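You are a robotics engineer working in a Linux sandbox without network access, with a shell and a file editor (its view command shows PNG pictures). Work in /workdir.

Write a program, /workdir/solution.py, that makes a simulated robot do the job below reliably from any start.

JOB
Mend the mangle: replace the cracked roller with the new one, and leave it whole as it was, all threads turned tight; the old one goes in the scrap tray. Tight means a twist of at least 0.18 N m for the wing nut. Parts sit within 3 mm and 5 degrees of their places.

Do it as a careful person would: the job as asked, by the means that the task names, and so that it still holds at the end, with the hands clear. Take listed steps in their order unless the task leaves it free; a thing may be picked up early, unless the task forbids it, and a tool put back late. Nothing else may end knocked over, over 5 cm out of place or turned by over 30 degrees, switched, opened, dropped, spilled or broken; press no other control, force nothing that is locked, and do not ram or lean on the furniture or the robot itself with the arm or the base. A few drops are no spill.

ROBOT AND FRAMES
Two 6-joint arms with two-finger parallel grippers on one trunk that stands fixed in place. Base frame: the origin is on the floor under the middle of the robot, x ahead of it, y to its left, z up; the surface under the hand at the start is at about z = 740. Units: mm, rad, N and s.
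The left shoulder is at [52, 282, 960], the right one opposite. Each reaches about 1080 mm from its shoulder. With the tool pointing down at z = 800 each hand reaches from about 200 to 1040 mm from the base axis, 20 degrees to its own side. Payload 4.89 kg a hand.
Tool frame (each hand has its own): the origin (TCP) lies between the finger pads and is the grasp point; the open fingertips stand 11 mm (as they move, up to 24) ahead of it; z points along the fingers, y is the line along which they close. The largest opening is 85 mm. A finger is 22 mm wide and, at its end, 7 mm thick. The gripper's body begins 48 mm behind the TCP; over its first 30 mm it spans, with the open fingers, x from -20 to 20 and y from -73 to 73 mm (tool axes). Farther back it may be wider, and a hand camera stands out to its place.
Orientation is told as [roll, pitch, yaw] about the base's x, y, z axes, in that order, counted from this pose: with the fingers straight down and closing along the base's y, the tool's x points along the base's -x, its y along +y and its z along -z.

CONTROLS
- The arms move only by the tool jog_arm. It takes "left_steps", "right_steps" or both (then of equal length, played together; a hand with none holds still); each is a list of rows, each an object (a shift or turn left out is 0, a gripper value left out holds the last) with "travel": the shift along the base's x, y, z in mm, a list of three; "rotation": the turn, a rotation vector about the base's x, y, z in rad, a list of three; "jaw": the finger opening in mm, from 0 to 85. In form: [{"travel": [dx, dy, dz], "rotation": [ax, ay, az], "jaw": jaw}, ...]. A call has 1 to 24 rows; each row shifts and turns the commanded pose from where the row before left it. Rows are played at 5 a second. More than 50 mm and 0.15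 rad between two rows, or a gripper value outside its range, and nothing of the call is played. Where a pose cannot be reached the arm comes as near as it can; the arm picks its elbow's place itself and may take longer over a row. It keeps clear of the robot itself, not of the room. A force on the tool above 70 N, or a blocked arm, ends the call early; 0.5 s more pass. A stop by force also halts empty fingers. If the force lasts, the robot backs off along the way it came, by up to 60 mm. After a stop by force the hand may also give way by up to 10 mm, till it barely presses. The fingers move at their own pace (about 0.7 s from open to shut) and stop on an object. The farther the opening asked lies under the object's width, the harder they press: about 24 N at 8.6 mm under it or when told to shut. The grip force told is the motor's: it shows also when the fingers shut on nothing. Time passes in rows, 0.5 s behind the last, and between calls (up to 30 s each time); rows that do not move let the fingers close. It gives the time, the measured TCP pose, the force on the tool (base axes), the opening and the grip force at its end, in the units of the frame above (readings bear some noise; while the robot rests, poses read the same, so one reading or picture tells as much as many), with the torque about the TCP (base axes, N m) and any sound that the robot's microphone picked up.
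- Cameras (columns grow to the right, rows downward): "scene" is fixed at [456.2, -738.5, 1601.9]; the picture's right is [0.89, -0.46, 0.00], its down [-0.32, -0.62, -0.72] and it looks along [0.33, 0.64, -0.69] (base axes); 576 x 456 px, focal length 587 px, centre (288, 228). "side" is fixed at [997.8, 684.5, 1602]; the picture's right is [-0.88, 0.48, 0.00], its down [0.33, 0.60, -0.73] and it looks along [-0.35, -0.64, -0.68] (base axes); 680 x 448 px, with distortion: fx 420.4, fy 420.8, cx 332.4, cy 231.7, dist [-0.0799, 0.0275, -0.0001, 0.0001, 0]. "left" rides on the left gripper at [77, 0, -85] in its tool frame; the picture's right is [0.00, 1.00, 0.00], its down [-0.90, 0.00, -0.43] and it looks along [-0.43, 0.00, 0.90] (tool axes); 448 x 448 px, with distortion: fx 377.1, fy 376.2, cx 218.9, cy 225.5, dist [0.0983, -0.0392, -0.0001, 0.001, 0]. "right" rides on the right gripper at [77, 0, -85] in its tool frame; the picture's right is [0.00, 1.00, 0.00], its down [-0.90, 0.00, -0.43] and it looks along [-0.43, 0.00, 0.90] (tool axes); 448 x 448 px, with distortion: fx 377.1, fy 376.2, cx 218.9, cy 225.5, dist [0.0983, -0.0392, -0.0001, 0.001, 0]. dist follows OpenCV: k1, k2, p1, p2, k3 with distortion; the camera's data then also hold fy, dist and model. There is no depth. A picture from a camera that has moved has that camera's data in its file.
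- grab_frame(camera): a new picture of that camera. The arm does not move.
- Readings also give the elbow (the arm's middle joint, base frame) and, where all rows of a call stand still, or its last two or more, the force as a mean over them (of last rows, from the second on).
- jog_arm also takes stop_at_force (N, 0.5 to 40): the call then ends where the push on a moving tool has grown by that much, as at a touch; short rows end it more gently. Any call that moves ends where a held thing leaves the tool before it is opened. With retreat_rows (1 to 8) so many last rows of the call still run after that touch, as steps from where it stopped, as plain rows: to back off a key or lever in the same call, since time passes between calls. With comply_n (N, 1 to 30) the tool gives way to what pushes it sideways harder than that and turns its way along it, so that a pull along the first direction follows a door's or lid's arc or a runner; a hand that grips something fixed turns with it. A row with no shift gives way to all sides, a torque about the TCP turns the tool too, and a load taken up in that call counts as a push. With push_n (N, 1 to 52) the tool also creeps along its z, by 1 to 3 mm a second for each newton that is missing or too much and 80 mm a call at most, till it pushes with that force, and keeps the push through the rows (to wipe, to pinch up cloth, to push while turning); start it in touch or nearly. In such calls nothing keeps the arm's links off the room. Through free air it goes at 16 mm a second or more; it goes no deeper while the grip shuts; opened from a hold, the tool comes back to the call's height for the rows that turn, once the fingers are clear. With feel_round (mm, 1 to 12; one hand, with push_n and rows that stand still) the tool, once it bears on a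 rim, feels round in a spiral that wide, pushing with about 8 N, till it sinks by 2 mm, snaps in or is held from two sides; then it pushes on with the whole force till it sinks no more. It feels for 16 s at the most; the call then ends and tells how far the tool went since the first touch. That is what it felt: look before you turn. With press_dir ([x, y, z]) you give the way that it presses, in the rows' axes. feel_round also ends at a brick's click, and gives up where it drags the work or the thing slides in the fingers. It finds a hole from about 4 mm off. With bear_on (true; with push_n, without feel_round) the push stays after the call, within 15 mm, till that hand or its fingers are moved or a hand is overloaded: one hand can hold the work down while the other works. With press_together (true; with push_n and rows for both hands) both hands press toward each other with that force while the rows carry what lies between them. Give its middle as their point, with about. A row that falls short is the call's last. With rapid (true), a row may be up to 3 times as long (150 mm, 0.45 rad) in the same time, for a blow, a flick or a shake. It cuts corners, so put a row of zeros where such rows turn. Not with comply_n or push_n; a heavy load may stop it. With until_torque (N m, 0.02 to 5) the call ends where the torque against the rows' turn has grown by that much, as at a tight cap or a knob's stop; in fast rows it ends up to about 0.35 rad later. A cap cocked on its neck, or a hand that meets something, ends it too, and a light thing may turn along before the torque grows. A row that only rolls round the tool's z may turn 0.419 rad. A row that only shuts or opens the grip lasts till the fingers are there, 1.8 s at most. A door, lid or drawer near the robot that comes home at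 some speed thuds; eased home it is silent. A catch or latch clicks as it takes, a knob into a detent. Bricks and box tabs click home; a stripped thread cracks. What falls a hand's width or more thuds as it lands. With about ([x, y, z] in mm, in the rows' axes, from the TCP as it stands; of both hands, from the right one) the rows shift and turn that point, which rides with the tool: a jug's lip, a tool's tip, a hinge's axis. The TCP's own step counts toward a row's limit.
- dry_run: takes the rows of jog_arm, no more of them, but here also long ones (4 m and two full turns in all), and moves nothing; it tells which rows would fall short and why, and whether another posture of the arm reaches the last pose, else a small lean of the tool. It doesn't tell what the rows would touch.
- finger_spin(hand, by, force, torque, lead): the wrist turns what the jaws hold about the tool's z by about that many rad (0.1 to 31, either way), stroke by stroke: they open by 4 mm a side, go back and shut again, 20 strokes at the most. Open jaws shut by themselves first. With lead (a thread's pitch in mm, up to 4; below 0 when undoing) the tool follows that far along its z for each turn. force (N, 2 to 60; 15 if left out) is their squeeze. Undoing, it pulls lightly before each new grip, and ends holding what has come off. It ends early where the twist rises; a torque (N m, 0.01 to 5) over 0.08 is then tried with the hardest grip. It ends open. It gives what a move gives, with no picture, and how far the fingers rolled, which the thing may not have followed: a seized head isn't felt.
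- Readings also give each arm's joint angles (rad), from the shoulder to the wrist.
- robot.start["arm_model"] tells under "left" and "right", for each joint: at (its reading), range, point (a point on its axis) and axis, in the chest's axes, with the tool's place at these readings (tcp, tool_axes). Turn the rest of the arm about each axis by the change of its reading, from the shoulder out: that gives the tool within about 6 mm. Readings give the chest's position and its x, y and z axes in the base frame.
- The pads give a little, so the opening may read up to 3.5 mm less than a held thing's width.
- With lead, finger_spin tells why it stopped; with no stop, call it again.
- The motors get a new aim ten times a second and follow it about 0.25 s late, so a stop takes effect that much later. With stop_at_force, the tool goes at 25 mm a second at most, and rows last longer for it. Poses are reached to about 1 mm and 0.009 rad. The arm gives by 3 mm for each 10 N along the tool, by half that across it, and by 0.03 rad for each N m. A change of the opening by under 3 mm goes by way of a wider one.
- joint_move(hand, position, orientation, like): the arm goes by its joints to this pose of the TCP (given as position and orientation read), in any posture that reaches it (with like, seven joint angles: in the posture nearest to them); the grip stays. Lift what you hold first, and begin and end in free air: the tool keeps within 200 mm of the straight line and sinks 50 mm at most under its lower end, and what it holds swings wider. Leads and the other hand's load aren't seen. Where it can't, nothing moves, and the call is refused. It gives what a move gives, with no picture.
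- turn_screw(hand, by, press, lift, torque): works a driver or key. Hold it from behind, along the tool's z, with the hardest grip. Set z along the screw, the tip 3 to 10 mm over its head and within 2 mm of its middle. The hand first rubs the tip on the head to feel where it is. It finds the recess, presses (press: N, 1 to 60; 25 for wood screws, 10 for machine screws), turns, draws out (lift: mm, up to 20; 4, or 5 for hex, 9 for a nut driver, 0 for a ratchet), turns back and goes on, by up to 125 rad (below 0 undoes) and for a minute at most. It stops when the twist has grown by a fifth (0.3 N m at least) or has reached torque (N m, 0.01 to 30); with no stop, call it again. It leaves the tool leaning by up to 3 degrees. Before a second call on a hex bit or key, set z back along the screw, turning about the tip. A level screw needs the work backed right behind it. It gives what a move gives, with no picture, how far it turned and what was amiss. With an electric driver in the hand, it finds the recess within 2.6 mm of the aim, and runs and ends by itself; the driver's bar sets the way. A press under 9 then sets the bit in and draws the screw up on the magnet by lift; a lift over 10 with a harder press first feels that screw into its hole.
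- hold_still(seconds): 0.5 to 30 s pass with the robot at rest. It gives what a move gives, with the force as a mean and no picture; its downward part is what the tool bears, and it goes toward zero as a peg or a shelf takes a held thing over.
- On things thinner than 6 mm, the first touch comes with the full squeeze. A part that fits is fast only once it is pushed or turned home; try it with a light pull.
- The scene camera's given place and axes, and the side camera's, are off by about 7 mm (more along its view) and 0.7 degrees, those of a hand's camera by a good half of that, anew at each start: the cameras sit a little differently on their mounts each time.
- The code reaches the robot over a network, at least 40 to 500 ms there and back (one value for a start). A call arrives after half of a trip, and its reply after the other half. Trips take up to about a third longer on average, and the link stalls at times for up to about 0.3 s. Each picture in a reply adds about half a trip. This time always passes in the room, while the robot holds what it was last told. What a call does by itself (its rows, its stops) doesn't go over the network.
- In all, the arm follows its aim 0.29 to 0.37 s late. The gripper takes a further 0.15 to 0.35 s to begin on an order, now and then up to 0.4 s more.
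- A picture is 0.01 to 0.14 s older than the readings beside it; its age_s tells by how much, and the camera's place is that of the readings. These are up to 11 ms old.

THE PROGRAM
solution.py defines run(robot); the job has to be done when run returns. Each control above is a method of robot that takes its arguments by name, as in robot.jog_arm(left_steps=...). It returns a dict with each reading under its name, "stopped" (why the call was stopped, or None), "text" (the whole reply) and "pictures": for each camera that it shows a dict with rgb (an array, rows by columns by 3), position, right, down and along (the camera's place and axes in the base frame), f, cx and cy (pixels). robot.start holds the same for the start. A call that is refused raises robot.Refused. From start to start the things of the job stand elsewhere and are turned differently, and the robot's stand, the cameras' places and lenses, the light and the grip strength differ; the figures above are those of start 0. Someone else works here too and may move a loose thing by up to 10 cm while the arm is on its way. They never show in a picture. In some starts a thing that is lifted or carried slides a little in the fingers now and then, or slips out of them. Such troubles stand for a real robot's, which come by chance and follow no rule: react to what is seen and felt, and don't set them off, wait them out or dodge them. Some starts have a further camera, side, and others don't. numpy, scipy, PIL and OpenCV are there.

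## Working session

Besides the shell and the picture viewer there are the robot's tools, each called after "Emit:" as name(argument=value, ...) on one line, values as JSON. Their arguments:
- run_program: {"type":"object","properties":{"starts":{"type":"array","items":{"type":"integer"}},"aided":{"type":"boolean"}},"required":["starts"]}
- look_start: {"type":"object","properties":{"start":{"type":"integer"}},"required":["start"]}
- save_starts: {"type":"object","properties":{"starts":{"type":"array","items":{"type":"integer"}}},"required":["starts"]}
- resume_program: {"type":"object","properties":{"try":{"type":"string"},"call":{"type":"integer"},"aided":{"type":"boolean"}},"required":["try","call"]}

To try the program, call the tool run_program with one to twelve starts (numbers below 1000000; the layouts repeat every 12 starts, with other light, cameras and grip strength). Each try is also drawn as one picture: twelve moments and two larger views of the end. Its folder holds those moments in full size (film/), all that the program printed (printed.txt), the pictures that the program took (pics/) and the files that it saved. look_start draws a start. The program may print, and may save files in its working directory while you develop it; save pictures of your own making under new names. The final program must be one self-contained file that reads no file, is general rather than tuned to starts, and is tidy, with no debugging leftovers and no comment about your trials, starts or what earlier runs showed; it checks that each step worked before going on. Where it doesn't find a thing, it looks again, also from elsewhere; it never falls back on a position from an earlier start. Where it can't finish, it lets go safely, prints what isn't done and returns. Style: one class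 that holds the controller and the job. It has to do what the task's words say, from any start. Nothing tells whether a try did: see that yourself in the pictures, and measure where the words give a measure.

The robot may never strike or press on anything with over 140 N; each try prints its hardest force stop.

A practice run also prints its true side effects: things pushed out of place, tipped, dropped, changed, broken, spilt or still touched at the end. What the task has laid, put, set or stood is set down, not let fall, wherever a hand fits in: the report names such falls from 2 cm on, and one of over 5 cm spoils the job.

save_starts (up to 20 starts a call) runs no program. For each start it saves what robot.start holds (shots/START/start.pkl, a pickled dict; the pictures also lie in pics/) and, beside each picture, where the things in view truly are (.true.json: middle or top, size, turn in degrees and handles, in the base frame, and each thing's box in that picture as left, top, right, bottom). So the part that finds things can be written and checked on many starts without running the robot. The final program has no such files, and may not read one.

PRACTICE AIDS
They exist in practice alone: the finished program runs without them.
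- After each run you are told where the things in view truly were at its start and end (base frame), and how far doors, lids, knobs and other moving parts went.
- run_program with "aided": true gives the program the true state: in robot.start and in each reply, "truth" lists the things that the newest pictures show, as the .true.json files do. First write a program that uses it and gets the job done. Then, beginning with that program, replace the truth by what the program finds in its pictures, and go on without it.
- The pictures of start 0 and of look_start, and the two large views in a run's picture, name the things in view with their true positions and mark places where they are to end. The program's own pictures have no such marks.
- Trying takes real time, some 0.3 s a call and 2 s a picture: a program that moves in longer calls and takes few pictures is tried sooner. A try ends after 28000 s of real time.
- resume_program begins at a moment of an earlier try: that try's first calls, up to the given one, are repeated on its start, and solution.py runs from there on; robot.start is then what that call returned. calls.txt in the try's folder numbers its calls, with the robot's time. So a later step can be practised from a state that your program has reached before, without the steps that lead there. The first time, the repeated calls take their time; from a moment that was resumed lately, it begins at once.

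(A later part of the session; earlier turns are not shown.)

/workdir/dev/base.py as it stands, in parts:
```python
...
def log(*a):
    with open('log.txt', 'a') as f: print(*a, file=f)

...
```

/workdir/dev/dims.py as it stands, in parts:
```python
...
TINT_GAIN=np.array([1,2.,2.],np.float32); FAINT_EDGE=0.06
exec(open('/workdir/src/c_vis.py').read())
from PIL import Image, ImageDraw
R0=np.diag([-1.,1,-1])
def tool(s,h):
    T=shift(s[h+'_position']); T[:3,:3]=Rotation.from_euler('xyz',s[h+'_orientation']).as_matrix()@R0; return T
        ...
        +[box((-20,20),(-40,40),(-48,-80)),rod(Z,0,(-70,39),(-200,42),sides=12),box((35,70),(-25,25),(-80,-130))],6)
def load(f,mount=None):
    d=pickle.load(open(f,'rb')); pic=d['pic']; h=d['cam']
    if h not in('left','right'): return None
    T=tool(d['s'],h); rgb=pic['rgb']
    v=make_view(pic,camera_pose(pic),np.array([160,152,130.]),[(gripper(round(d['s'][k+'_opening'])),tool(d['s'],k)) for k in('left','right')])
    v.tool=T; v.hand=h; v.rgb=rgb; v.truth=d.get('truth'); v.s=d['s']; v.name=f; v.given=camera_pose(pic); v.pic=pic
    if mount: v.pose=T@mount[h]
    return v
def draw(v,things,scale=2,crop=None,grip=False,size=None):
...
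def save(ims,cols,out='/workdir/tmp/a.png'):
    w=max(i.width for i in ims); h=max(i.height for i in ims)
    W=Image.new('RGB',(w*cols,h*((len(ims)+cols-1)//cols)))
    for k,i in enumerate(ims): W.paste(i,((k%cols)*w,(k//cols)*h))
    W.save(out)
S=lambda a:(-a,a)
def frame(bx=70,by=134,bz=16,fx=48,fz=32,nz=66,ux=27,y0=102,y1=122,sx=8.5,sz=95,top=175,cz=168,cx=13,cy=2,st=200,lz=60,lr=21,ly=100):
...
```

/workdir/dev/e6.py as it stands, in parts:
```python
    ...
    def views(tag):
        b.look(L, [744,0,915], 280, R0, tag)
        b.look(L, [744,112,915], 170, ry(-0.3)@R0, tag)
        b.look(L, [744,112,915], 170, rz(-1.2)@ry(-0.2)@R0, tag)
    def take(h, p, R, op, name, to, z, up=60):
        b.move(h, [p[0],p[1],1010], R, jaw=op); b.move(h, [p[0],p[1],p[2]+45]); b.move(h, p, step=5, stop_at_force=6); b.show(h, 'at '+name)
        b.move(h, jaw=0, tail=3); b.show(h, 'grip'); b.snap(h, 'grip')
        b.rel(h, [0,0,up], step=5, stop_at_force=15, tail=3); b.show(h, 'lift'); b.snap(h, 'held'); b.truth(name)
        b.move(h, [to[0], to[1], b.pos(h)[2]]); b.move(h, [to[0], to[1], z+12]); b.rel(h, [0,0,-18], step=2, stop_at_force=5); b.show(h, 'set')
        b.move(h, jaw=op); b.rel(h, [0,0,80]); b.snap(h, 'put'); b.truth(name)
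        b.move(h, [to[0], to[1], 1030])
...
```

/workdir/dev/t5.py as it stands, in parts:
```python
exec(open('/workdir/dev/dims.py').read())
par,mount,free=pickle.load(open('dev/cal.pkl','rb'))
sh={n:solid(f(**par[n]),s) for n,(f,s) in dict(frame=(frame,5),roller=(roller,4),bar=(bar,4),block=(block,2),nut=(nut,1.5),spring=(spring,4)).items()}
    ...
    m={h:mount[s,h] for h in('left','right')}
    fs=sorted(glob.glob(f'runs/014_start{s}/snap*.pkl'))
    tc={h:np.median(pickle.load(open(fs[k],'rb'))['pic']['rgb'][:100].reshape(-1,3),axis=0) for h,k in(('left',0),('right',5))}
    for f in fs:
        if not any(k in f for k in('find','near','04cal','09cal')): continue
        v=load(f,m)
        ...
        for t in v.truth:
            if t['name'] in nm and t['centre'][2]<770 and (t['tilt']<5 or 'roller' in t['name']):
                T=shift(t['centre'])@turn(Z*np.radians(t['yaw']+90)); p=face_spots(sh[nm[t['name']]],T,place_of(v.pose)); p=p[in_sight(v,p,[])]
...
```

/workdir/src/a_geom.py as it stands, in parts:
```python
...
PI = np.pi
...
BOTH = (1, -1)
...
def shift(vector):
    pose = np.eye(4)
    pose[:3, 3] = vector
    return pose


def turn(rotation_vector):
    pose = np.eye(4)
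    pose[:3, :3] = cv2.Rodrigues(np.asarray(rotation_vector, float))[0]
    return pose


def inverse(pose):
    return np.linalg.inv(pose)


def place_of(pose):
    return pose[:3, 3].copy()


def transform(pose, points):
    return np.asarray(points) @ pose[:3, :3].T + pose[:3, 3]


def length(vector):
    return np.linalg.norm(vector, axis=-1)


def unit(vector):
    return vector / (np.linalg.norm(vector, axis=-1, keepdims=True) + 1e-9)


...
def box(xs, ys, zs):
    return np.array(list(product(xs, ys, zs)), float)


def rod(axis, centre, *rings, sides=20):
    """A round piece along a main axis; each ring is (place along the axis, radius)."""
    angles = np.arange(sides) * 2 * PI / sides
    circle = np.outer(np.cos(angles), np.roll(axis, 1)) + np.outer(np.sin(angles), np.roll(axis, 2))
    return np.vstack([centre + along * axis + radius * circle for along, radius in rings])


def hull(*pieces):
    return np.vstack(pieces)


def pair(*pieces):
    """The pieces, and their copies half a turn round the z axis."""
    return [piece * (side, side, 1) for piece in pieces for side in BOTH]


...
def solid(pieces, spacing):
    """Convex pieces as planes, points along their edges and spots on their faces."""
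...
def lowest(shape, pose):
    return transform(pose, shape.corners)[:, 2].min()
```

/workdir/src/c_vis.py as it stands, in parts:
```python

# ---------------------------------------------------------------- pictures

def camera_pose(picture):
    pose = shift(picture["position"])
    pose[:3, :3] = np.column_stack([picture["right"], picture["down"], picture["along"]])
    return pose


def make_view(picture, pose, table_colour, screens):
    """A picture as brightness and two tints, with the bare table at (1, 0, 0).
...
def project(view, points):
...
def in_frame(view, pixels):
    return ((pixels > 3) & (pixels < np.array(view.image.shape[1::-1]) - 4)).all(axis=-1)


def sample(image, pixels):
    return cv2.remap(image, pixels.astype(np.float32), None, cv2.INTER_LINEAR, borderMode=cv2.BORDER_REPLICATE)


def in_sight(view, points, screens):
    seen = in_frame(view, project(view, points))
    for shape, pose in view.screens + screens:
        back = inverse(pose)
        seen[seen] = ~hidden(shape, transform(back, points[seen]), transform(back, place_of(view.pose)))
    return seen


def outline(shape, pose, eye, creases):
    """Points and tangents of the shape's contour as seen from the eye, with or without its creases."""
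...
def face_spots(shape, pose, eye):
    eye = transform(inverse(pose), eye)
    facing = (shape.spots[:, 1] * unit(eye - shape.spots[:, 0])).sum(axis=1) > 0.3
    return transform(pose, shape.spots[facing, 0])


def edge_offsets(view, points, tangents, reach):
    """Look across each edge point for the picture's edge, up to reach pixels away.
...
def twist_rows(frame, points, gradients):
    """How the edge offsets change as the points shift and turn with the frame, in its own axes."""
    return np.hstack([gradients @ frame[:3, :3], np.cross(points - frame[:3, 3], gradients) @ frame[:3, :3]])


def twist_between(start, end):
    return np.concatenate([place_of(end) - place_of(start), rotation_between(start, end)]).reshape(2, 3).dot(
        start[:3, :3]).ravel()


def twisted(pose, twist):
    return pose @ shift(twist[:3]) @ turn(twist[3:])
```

View /workdir/tmp/a.png

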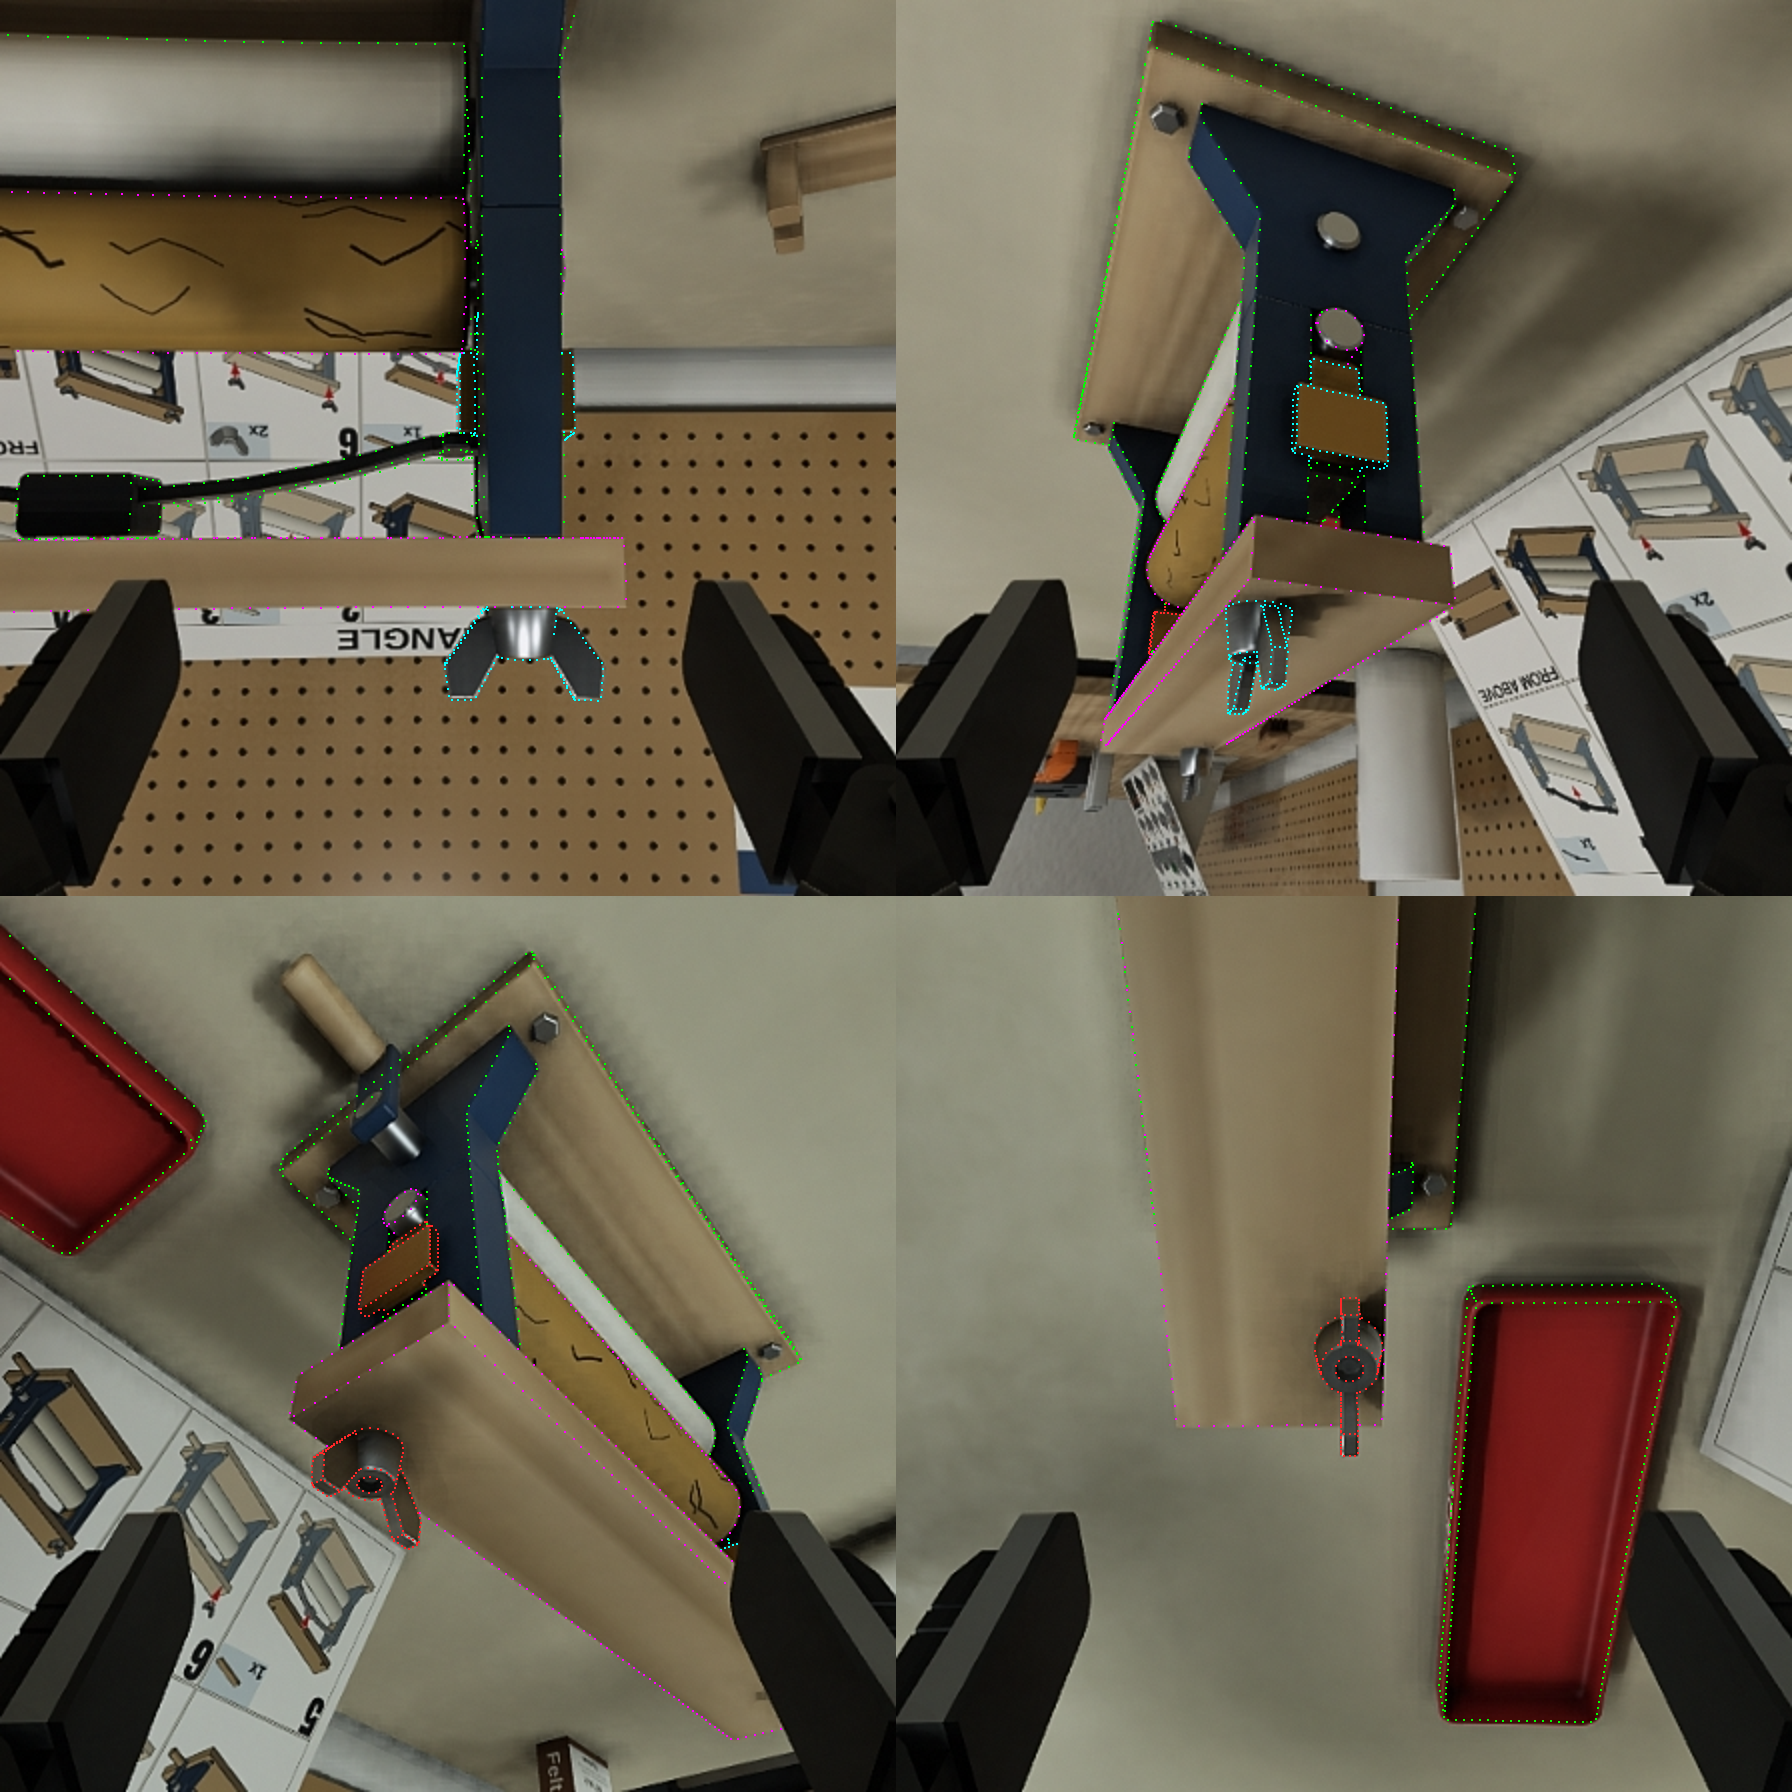

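```bash
cd /workdir; sed -i "s/t\['centre'\]\[2\]<770 and/(t['centre'][2]<770 or ('01cal' in f and 'cracked' in t['name'])) and/; s/'04cal','09cal'/'04cal','09cal','01cal'/" dev/t5.py; python dev/t5.py | tail -3
```

```text
cracked roller   12 all [[-1.18, -0.66, -0.26], [-0.28, 0.27, 0.32], [-0.64, 0.57, 0.65]]  medians [[-0.85, -0.5], [0.26, 0.29], [0.55, 0.59]]
scrap tray       27 all [[-1.95, -0.95, -0.6], [-0.28, 1.4, 1.65], [-0.66, 0.67, 0.84]]  medians [[-1.1, -0.73], [-0.29, 1.5], [-0.69, 0.74]]
table            91 all [[-0.28, 0.03, 0.24], [-0.02, -0.0, 0.04], [-0.04, -0.01, 0.06]]  medians [[-0.43, 0.25], [-0.02, 0.03], [-0.04, 0.05]]
```

View /workdir/tmp/a.png

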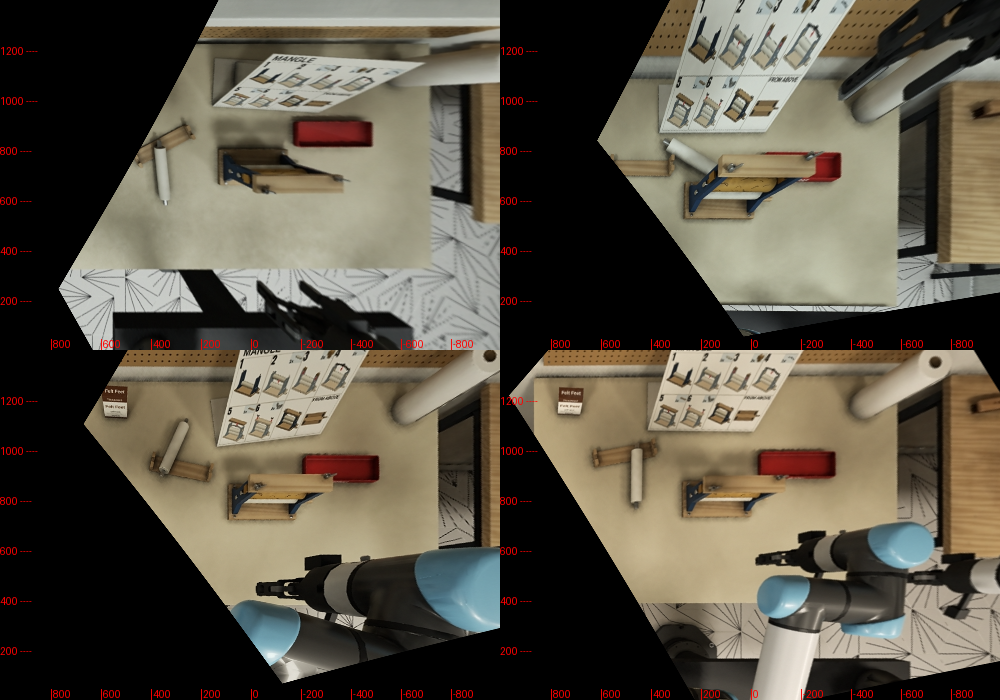

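```bash
cd /workdir; cat > src/b_parts.py <<'E'

# ---------------------------------------------------------------- the mangle and its parts
# The mangle's frame stands on the table under its middle, with y along the rollers and z up.
# Each part has its own frame in its middle, turned as it sits in the mangle.

STUD = np.array([-18.0, 112.0, 0.0])
FRAME_TOP = 175.3
STUD_TOP = 200.6
PITCH = 1.0
HALF_TURN = turn(PI * Z)

UPRIGHT = (102.5, 121.6)
FRAME = [box((-70, 70), (-134, 134), (0, 14.4)), rod(Y, 60.4 * Z, (-98.7, 21), (98.7, 21), sides=28)] + pair(
    hull(box((-49.8, 49.8), UPRIGHT, (14.4, 23.6)), box((-26.8, 26.8), UPRIGHT, (59.4,))),
    box((-26.8, 26.8), UPRIGHT, (59.4, 94.5)),
    *[hull(box((8.5 * side, 26.8 * side), UPRIGHT, (94.5, 168.2)),
           box((11.4 * side, 26.8 * side), (103.5, 120.6), (FRAME_TOP,))) for side in BOTH],
    rod(Z, STUD, (FRAME_TOP, 3), (STUD_TOP, 3), sides=10))
CRANK = [rod(Y, 60 * Z, (-141, 8), (-122, 8), sides=12), box((-9, 9), (-149, -141), (17, 70)),
         rod(Y, 24 * Z, (-190, 7), (-149, 7), sides=12)]
ROLLER = [rod(Y, 0, (-98.6, 21), (98.6, 21), sides=28), rod(Y, 0, (-125.8, 8), (125.8, 8), sides=14)]
BLOCK = [box((-7.9, 7.9), (-10.9, 10.9), (-2.2, 18.7)),
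         hull(box((-8, 8), (-9, 9), (-16, -2.2)), box((-6, 6), (-7.5, 7.5), (-19,)))
         ] + pair(box((-14, 14), (10.9, 14.6), (-2.2, 18.7)))
LEAF = [box((-7.2, 7.2), (y,), (z - 4.2, z)) for y, z in ((13.7, 4.9), (40, 2.3), (65, -2.5), (90, -9), (120, -9))]
SPRING = [box((-10.6, 10.6), (-13.7, 13.7), (-2.8, 13))] + pair(
    box((-13.3, 13.3), (92.9, 99.1), (-13.2, -9)), *[hull(a, b) for a, b in zip(LEAF, LEAF[1:])])
BAR_HOLES = pair(rod(Z, STUD, (-8.2, 4.1), (8.2, 4.1), sides=12))
BAR = [box((-27, 27), (-135, 135), (-8, 8))] + BAR_HOLES
WING = ((6, -9.4), (9.3, -9.4), (18.8, 3.1), (17.9, 11), (11.9, 11), (6, 0.7))
NUT = [rod(Z, 0, (-11, 8.5), (1.2, 6.8), sides=24), rod(Z, 0, (-11.2, 3.4), (1.4, 3.4), sides=12)] + pair(
    hull(*[box((-1.9, 1.9), (y,), (z,)) for y, z in WING]))
TRAY = [box((-46, 46), (-141, 141), (0, 4))] + pair(
    hull(box((43, 46), (-141, 141), (0,)), box((45, 49.5), (-144.5, 144.5), (25,))),
    hull(box((-46, 46), (138, 141), (0,)), box((-49.5, 49.5), (140, 144.5), (25,))))

# Colours are ranges of log brightness, redness and yellowness, counted from the table's.
STEEL = ((-2.2, -0.07, -0.22), (-0.2, 0.10, 0.16))
WOOD = ((-1.6, 0.07, 0.11), (0.5, 0.20, 0.36))
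BLACK = ((-4.0, -0.15, -0.38), (-0.8, 0.05, 0.06))
YELLOW = ((-2.2, 0.14, 0.40), (0.6, 0.42, 0.95))
WHITE = ((-0.9, -0.06, -0.22), (0.8, 0.03, -0.02))
RED = ((-2.5, 0.80, 0.20), (0.2, 2.20, 1.20))
TABLE = ((-0.9, -0.03, -0.05), (0.6, 0.04, 0.08))


def grips(point, closing, width, opening, depth, cost=0.0, leans=None, corners=(0,)):
    """Ways to take hold at a point of a part: tool poses in the part's frame.

    The point lies depth ahead of the TCP, and by one of corners to the side on the pads."""
    start = -Z if abs(closing @ Z) < 0.95 else X
    approach = unit(start - (start @ closing) * closing)
    straight = shift(point)
    straight[:3, :3] = np.column_stack([np.cross(closing, approach), closing, approach])
    leans = np.arange(0, 360, 7.5) if leans is None else leans
    return [SimpleNamespace(pose=straight @ turn(np.radians(lean) * Y) @ side @ shift((corner, 0, -depth)),
                            point=np.array(point), width=width, opening=opening, cost=cost + abs(corner) / 50)
            for lean in leans for side in (np.eye(4), HALF_TURN) for corner in corners]


def kind(pieces, spacing, colour, rests=(), fitting=(), spare=()):
    """A kind of thing: its shape, the other ways it may lie, and its grips for fitting and for rescue."""
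    shape = solid(pieces, spacing)
    step = 15 if shape.radius < 50 else 4
    lies = []
    for rest in [np.eye(4)] + [turn(np.radians(rest)) for rest in rests]:
        rest = shift(-lowest(shape, rest) * Z) @ rest
        lies += [turn(np.radians(yaw) * Z) @ rest for yaw in range(0, 180 if abs(rest[2, 2]) > 0.99 else 360, step)]
    return dict(pieces=pieces, shape=shape, colour=colour, lies=lies, cell=spacing * 0.7,
                fitting_grips=list(fitting), all_grips=list(fitting) + list(spare))


LEANS = (0, -15, 15, -30, 30)
ROLLS = [turn(np.radians(angle) * Y) for angle in LEANS + (-45, 45)]
ROLLER_GRIPS = [grip for roll in ROLLS for y in (0, -14, 14)
                for grip in grips(y * Y, roll[:3, 0], 42, 58, 10, abs(y) / 20, LEANS + (-45, 45))]
KINDS = {
    "new roller": kind(ROLLER, 4, WHITE, fitting=ROLLER_GRIPS),
    "cracked roller": kind(ROLLER, 4, YELLOW, fitting=ROLLER_GRIPS),
    "bearing block": kind(
        BLOCK, 2, YELLOW, (180 * X, 90 * X, 90 * Y), grips(8 * Z, Y, 29, 44, 19, leans=LEANS[:3]),
        grips(7 * Z, Y, 29, 44, 14, 0.3) + grips(4 * Z, Y, 29, 40, 19, 0.5)
        + grips((0, 12, 8), X, 28, 42, 14, 0.6) + grips((0, -12, 8), X, 28, 42, 14, 0.6)),
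    "leaf spring": kind(
        SPRING, 4, BLACK, (180 * Y, 97 * Y), grips(5 * Z, X, 22, 44, 16, leans=LEANS),
        grips(5 * Z, X, 22, 34, 21, 0.5) + grips(5 * Z, Z, 16, 36, 18, 0.5)),
    "top bar": kind(
        BAR, 4, WOOD, (180 * Y, 90 * Y), grips(0 * Y, X, 54, 74, 13.5, leans=LEANS),
        grips(15 * X, Z, 16, 36, 12, 0.5) + grips(-15 * X, Z, 16, 36, 12, 0.5)),
    "wing nut": kind(
        NUT, 1.5, STEEL, (97 * Y, 116 * Y), grips(0 * Z, X, 16, 34, 14.4, leans=(0,)),
        grips(5 * Z, Y, 37, 52, 20, 0.5, corners=(0, -7, 7))),
    "scrap tray": kind(TRAY, 5, RED),
}


@lru_cache(maxsize=None)
def hand_shape(opening, with_wrist=False):
    """The gripper in its tool frame, and if asked the room that camera and wrist may take."""
    half = opening / 2
    tip = np.interp(opening, (16, 28, 42, 54, 70, 85), (24.1, 23.6, 22.1, 20.3, 16.5, 11))
    pieces = pair(box((-11, 11), (half, half + 7.5), (tip, tip - 39)),
                  hull(box((-8, 8), (half + 7, half + 13), (tip - 14,)),
                       box((-8, 8), (half + 7, half + 16), (tip - 39,))),
                  hull(box((-15, 15), (half + 4, half + 18), (tip - 39,)),
                       box((-15, 15), (half + 4, half + 36), (tip - 50, tip - 60)), box((-20, 20), (5, 68), (-80,))))
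    pieces += [box((-20, 20), (-40, 40), (-48, -80)), rod(Z, 0, (-70, 39), (-290, 46), sides=12),
               box((-60, -30), (-25, 25), (-62, -112))]
    if with_wrist:
        pieces += [box((35, 97), (-24, 24), (-74, -125)), rod(Z, 0, (-205, 135), (-290, 135), sides=12)]
    return solid(pieces, 6)

E
cat >> src/c_vis.py <<'E'

def edge_terms(view, shape, pose, screens, reach):
    """The shape's visible edge points in a view, with their offsets, robust weights and gradients."""
    points, tangents = outline(shape, pose, place_of(view.pose), True)
    seen = in_sight(view, points, screens)
    if not seen.any():
        return np.zeros((0, 3)), np.zeros(0), np.zeros(0), np.zeros((0, 3))
    offsets, weights, gradients = edge_offsets(view, points[seen], tangents[seen], reach)
    return points[seen], offsets, weights / (1 + (offsets / (0.35 * reach)) ** 2), gradients


def fit(shape, pose, views, screens, slack, frame=None, reaches=(7, 5, 4, 3, 2, 2)):
    """Pull the shape onto the edges in the views.

    Slack tells how far it is likely to be off along and about the axes of the frame."""
    start = shift(place_of(pose)) if frame is None else frame
    frame, relative = start, inverse(start) @ pose
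    stiffness = 1 / np.square(slack)
    for reach in reaches:
        matrix, pull = np.diag(stiffness), -stiffness * twist_between(start, frame)
        for view in views:
            points, offsets, weights, gradients = edge_terms(view, shape, frame @ relative, screens, reach)
            rows = twist_rows(frame, points, gradients)
            matrix += (rows.T * weights) @ rows
            pull += (rows.T * weights) @ offsets
        frame = twisted(frame, np.linalg.solve(matrix, pull))
    return frame @ relative


def likeness(pixels, colour):
    """How well each pixel goes with the colour, from 0 to 1."""
    bright = pixels[..., :1] + 0.03
    values = np.concatenate([np.log(bright), pixels[..., 1:] / bright], axis=-1)
    return np.exp(-np.square((values - np.clip(values, *colour)) / (0.3, 0.05, 0.08)).sum(axis=-1))


def support(shape, pose, views, screens, colour=None):
    """How well the views bear out the shape at this pose, from 0 to 1; weak views and weak ends count most."""
    marks, shares = [], []
    for view in views:
        points, tangents = outline(shape, pose, place_of(view.pose), False)
        seen = in_sight(view, points, screens)
        if seen.sum() < max(8, 0.15 * len(seen)):
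            continue
        offsets, weights, gradients = edge_offsets(view, points[seen], tangents[seen], 2)
        hits = weights * np.exp(-np.square(offsets / np.maximum(1.5, 0.9 * length(gradients))))
        along = transform(inverse(pose), points[seen])[:, 1] / shape.corners[:, 1].max()
        ends = [hits[side * along > 0.7].mean() for side in BOTH if (side * along > 0.7).sum() > 8]
        mark = (hits.mean() + min(ends + [hits.mean()])) / 2
        if colour:
            spots = face_spots(shape, pose, place_of(view.pose))
            spots = spots[in_sight(view, spots, screens)]
            if len(spots):
                mark *= min(1, 0.3 + likeness(sample(view.image, project(view, spots)[None]), colour).mean())
        marks.append(mark)
        shares.append(seen.mean())
    if not marks:
        return 0.0
    return np.exp(np.average(np.log(np.add(marks, 0.01)), weights=shares)) * min(1, 0.4 + 1.5 * sum(shares))


def edge_maps(image):
    """How crisp an edge lies near each pixel, for eight directions across it."""
    crisp = (image - cv2.GaussianBlur(image, (0, 0), 3)) * TINT_GAIN
    du, dv = (cv2.Sobel(crisp, -1, *order, scale=0.25) for order in ((1, 0), (0, 1)))
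    uu, vv, uv = (du * du).sum(axis=2), (dv * dv).sum(axis=2), (du * dv).sum(axis=2)
    strength = (uu + vv) / (uu + vv + FAINT_EDGE ** 2)
    direction = np.arctan2(2 * uv, uu - vv) / 2
    return [cv2.GaussianBlur(strength * np.cos(direction - k * PI / 8) ** 4, (0, 0), 0.8) for k in range(8)]


def sweep(view, thing, lies, tile):
    """Slide the thing's outlines over a square tile of a level surface: (mark, pose) for each way to lie."""
    eye, cell = place_of(view.pose), thing.cell
    span, rim = int(TILE / 2 / cell) + 1, int(1.6 * thing.shape.radius / cell)
    middle = tile + lies[0][2, 3] * Z
    axis = np.arange(-span - rim, span + rim + 1) * cell
    pixels = project(view, middle + axis[None, :, None] * X + axis[:, None, None] * Y)
    plan = sample(view.image, pixels)
    maps = edge_maps(plan) + [likeness(plan, thing.colour)]
    maps = np.where(in_frame(view, pixels), maps, 0.25).astype(np.float32)

    def flatten(points):
        return (eye + (points - eye) * (middle[2] - eye[2]) / (points[:, 2:] - eye[2]) - middle)[:, :2] / cell

    def mean_over(layers, points, most):
        cells = np.clip(flatten(points).round().astype(int), -rim, rim) + rim
        chosen = list(zip(layers, cells))[::len(cells) // most + 1]
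        return sum(maps[k, v:v + 2 * span + 1, u:u + 2 * span + 1] for k, (u, v) in chosen) / len(chosen)

    found = []
    for lie in lies:
        pose = shift(tile) @ lie
        points, tangents = outline(thing.shape, pose, eye, False)
        along = flatten(points + tangents) - flatten(points)
        layers = np.round(np.arctan2(along[:, 0], -along[:, 1]) * 8 / PI).astype(int) % 8
        spots = face_spots(thing.shape, pose, eye)
        marks = mean_over(layers, points, 120) * (0.4 + 0.6 * mean_over([8] * len(spots), spots, 30))
        v, u = np.unravel_index(marks.argmax(), marks.shape)
        found.append((marks[v, u], shift(((u - span) * cell, (v - span) * cell, 0)) @ pose))
    return found


def apart(thing, pose, other):
    """How far the thing's ends and top move from one pose to the other, either way round."""
    marks = np.array([thing.shape.radius * Y, -thing.shape.radius * Y, (0 if thing.pieces is ROLLER else 20) * Z])
    return min(length(transform(pose, marks) - transform(other @ side, marks)).max()
               for side in (np.eye(4), HALF_TURN))


def distinct(thing, found, count):
    """The best poses among (mark, pose) pairs, leaving out near copies."""
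    poses = []
    for _, pose in sorted(found, key=lambda item: -item[0]):
        if all(apart(thing, pose, other) > 6 * thing.cell for other in poses):
            poses.append(pose)
            if len(poses) == count:
                break
    return poses

E
python - <<'E'
p='/workdir/src/c_vis.py'; s=open(p).read()
s=s.replace('''pictures

def camera_pose''','''pictures

TINT_GAIN = np.array([1, 2, 2], np.float32)
FAINT_EDGE = 0.05
TILE = 140


def camera_pose''')
open(p,'w').write(s)
E
cat > dev/lib.py <<'E'
import sys, glob, pickle, time, os
os.environ['OPENBLAS_NUM_THREADS']='1'
for f in ('a_geom','b_parts','c_vis'): exec(open(f'/workdir/src/{f}.py').read())
from PIL import Image, ImageDraw
_s=open('/workdir/dev/dims.py').read()
R0=np.diag([-1.,1,-1]); gripper=hand_shape
exec(_s[_s.index('def tool'):_s.index('@lru')]); exec(_s[_s.index('def load'):_s.index('S=lambda')])
E
cat > dev/t6.py <<'E'
exec(open('/workdir/dev/lib.py').read())
par,mount,free=pickle.load(open('dev/cal.pkl','rb'))
MP={0:(744,0),4:(744,-50),5:(694,150),7:(594,150),8:(694,150),9:(744,150),11:(744,50)}
F=solid(FRAME,5); out={n:[] for n in KINDS}; bad=[]
for s in map(int,sys.argv[1:]):
    m={h:mount[s,h] for h in('left','right')}
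    fs=sorted(glob.glob(f'runs/014_start{s}/snap*.pkl'))
    tc={h:np.median(pickle.load(open(fs[k],'rb'))['pic']['rgb'][:100].reshape(-1,3),axis=0) for h,k in(('left',0),('right',5))}
    scr=[(F,shift([*MP[s%12],740]))]
    for f in fs:
        if not any(k in f for k in('find','09cal')): continue
        v=load(f,m)
        if v is None: continue
        v.image=make_view(v.pic,v.pose,tc[v.hand],[]).image
        for t in v.truth:
            if t['name'] not in KINDS or t['centre'][2]>775: continue
            th=SimpleNamespace(**KINDS[t['name']]); c=np.array(t['centre'],float)
            T=shift(c)@turn(Z*np.radians(t['yaw']+90))
            if 'tray' in t['name']: T[2,3]=740
            if in_sight(v,transform(T,th.shape.points),scr).mean()<0.95: continue
            t0=time.time()
            found=sweep(v,th,th.lies,np.array([c[0]+50,c[1]-40,740])); t1=time.time()
            r=[]
            for P in distinct(th,found,8):
                P=fit(th.shape,P,[v],scr,(10,10,.5,.03,.03,.3)); r.append((support(th.shape,P,[v],scr,th.colour),apart(th,P,T),P))
            t2=time.time()
            b=max(r,key=lambda x:x[0]); wrong=max([x[0] for x in r if x[1]>8]+[0])
            out[t['name']].append((b[0],b[1],wrong,[x is b for x in r].index(True),t1-t0,t2-t1))
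            if b[1]>4 or b[0]<0.55: print(f,t['name'],t['tilt'],np.round(b[:2],2)); bad.append(draw(v,[(th.shape,b[2])],crop=(c,th.shape.radius*1.3),scale=4 if th.shape.radius<50 else 1,size=300))
for n,l in out.items():
    if l: print(n,len(l),'score,err,wrong,rank,t,t:',np.percentile(l,[0,50,100],axis=0).T.round(2).tolist())
if bad: save(bad[:18],6)
E
python dev/t6.py 0 4 5 8 9 11 12 16 19
```

```text
runs/014_start0/snap25find.pkl new roller 2 [ 0.71 12.35]
runs/014_start0/snap30find.pkl wing nut 0 [  0.52 122.71]
runs/014_start0/snap35find.pkl bearing block 0 [ 0.38 37.05]
runs/014_start0/snap55find.pkl wing nut 0 [  0.52 148.79]
runs/014_start4/snap29find.pkl wing nut 0 [ 0.53 34.59]
runs/014_start4/snap34find.pkl bearing block 0 [ 0.36 24.72]
runs/014_start4/snap34find.pkl wing nut 0 [ 0.39 34.62]
runs/014_start5/snap31find.pkl bearing block 0 [ 0.38 40.99]
runs/014_start5/snap31find.pkl wing nut 0 [ 0.52 96.84]
runs/014_start5/snap36find.pkl wing nut 0 [ 0.45 84.79]
runs/014_start5/snap41find.pkl wing nut 0 [ 0.58 17.11]
runs/014_start5/snap46find.pkl wing nut 0 [ 0.61 30.23]
runs/014_start5/snap46find.pkl wing nut 0 [  0.37 118.25]
runs/014_start8/snap31find.pkl bearing block 0 [ 0.36 37.57]
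runs/014_start8/snap31find.pkl wing nut 0 [  0.5  146.15]
runs/014_start8/snap36find.pkl bearing block 0 [ 0.39 37.73]
runs/014_start8/snap36find.pkl wing nut 0 [ 0.43 35.09]
runs/014_start8/snap41find.pkl wing nut 0 [ 0.52 17.85]
runs/014_start8/snap46find.pkl wing nut 0 [ 0.71 18.58]
runs/014_start9/snap25find.pkl new roller 2 [0.75 9.94]
runs/014_start9/snap30find.pkl wing nut 0 [  0.44 113.32]
runs/014_start9/snap35find.pkl wing nut 0 [ 0.51 34.62]
runs/014_start9/snap63find.pkl wing nut 0 [0.46 4.51]
runs/014_start11/snap29find.pkl wing nut 0 [ 0.57 34.44]
runs/014_start11/snap35find.pkl wing nut 0 [ 0.55 34.95]
runs/014_start11/snap40find.pkl bearing block 0 [ 0.38 37.57]
runs/014_start12/snap26find.pkl new roller 2 [0.69 9.75]
runs/014_start12/snap41find.pkl bearing block 90 [ 0.89 38.93]
runs/014_start12/snap43find.pkl wing nut 97 [  0.43 133.93]
runs/014_start12/snap48find.pkl wing nut 97 [ 0.56 29.98]
runs/014_start12/snap48find.pkl wing nut 0 [ 0.56 29.29]
runs/014_start12/snap55find.pkl bearing block 90 [ 0.71 39.3 ]
runs/014_start16/snap31find.pkl bearing block 0 [ 0.4  41.47]
runs/014_start16/snap31find.pkl wing nut 97 [ 0.62 29.62]
runs/014_start16/snap51find.pkl wing nut 97 [ 0.61 29.48]
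runs/014_start19/snap24find.pkl bearing block 90 [ 0.78 28.6 ]
runs/014_start19/snap29find.pkl wing nut 0 [ 0.39 89.65]
runs/014_start19/snap34find.pkl wing nut 0 [ 0.48 93.81]
runs/014_start19/snap36find.pkl bearing block 90 [ 0.92 39.02]
runs/014_start19/snap36find.pkl wing nut 0 [ 0.49 34.72]
runs/014_start19/snap53find.pkl wing nut 0 [  0.3 123.1]
runs/014_start19/snap58find.pkl bearing block 90 [ 0.57 38.37]
new roller 9 score,err,wrong,rank,t,t: [[0.67, 0.71, 0.75], [1.99, 3.0, 12.35], [0.19, 0.32, 0.75], [0.0, 0.0, 0.0], [0.06, 0.12, 0.18], [0.09, 0.17, 0.24]]
bearing block 21 score,err,wrong,rank,t,t: [[0.36, 0.85, 0.95], [0.16, 28.6, 41.47], [0.36, 0.41, 0.92], [0.0, 1.0, 7.0], [0.1, 0.16, 0.37], [0.08, 0.13, 0.24]]
leaf spring 10 score,err,wrong,rank,t,t: [[0.59, 0.83, 0.87], [1.26, 1.64, 3.49], [0.27, 0.38, 0.42], [0.0, 0.0, 0.0], [0.17, 0.33, 0.4], [0.13, 0.24, 0.34]]
top bar 20 score,err,wrong,rank,t,t: [[0.78, 0.88, 0.96], [0.32, 1.22, 2.9], [0.72, 0.83, 0.87], [0.0, 0.0, 1.0], [0.17, 0.36, 0.46], [0.11, 0.23, 0.32]]
wing nut 47 score,err,wrong,rank,t,t: [[0.3, 0.59, 0.82], [0.53, 18.58, 148.79], [0.3, 0.5, 0.71], [0.0, 3.0, 7.0], [0.11, 0.17, 0.51], [0.06, 0.12, 0.39]]
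scrap tray 2 score,err,wrong,rank,t,t: [[0.64, 0.66, 0.69], [3.42, 3.43, 3.44], [0.27, 0.27, 0.28], [0.0, 0.0, 0.0], [0.12, 0.14, 0.15], [0.32, 0.35, 0.39]]
```

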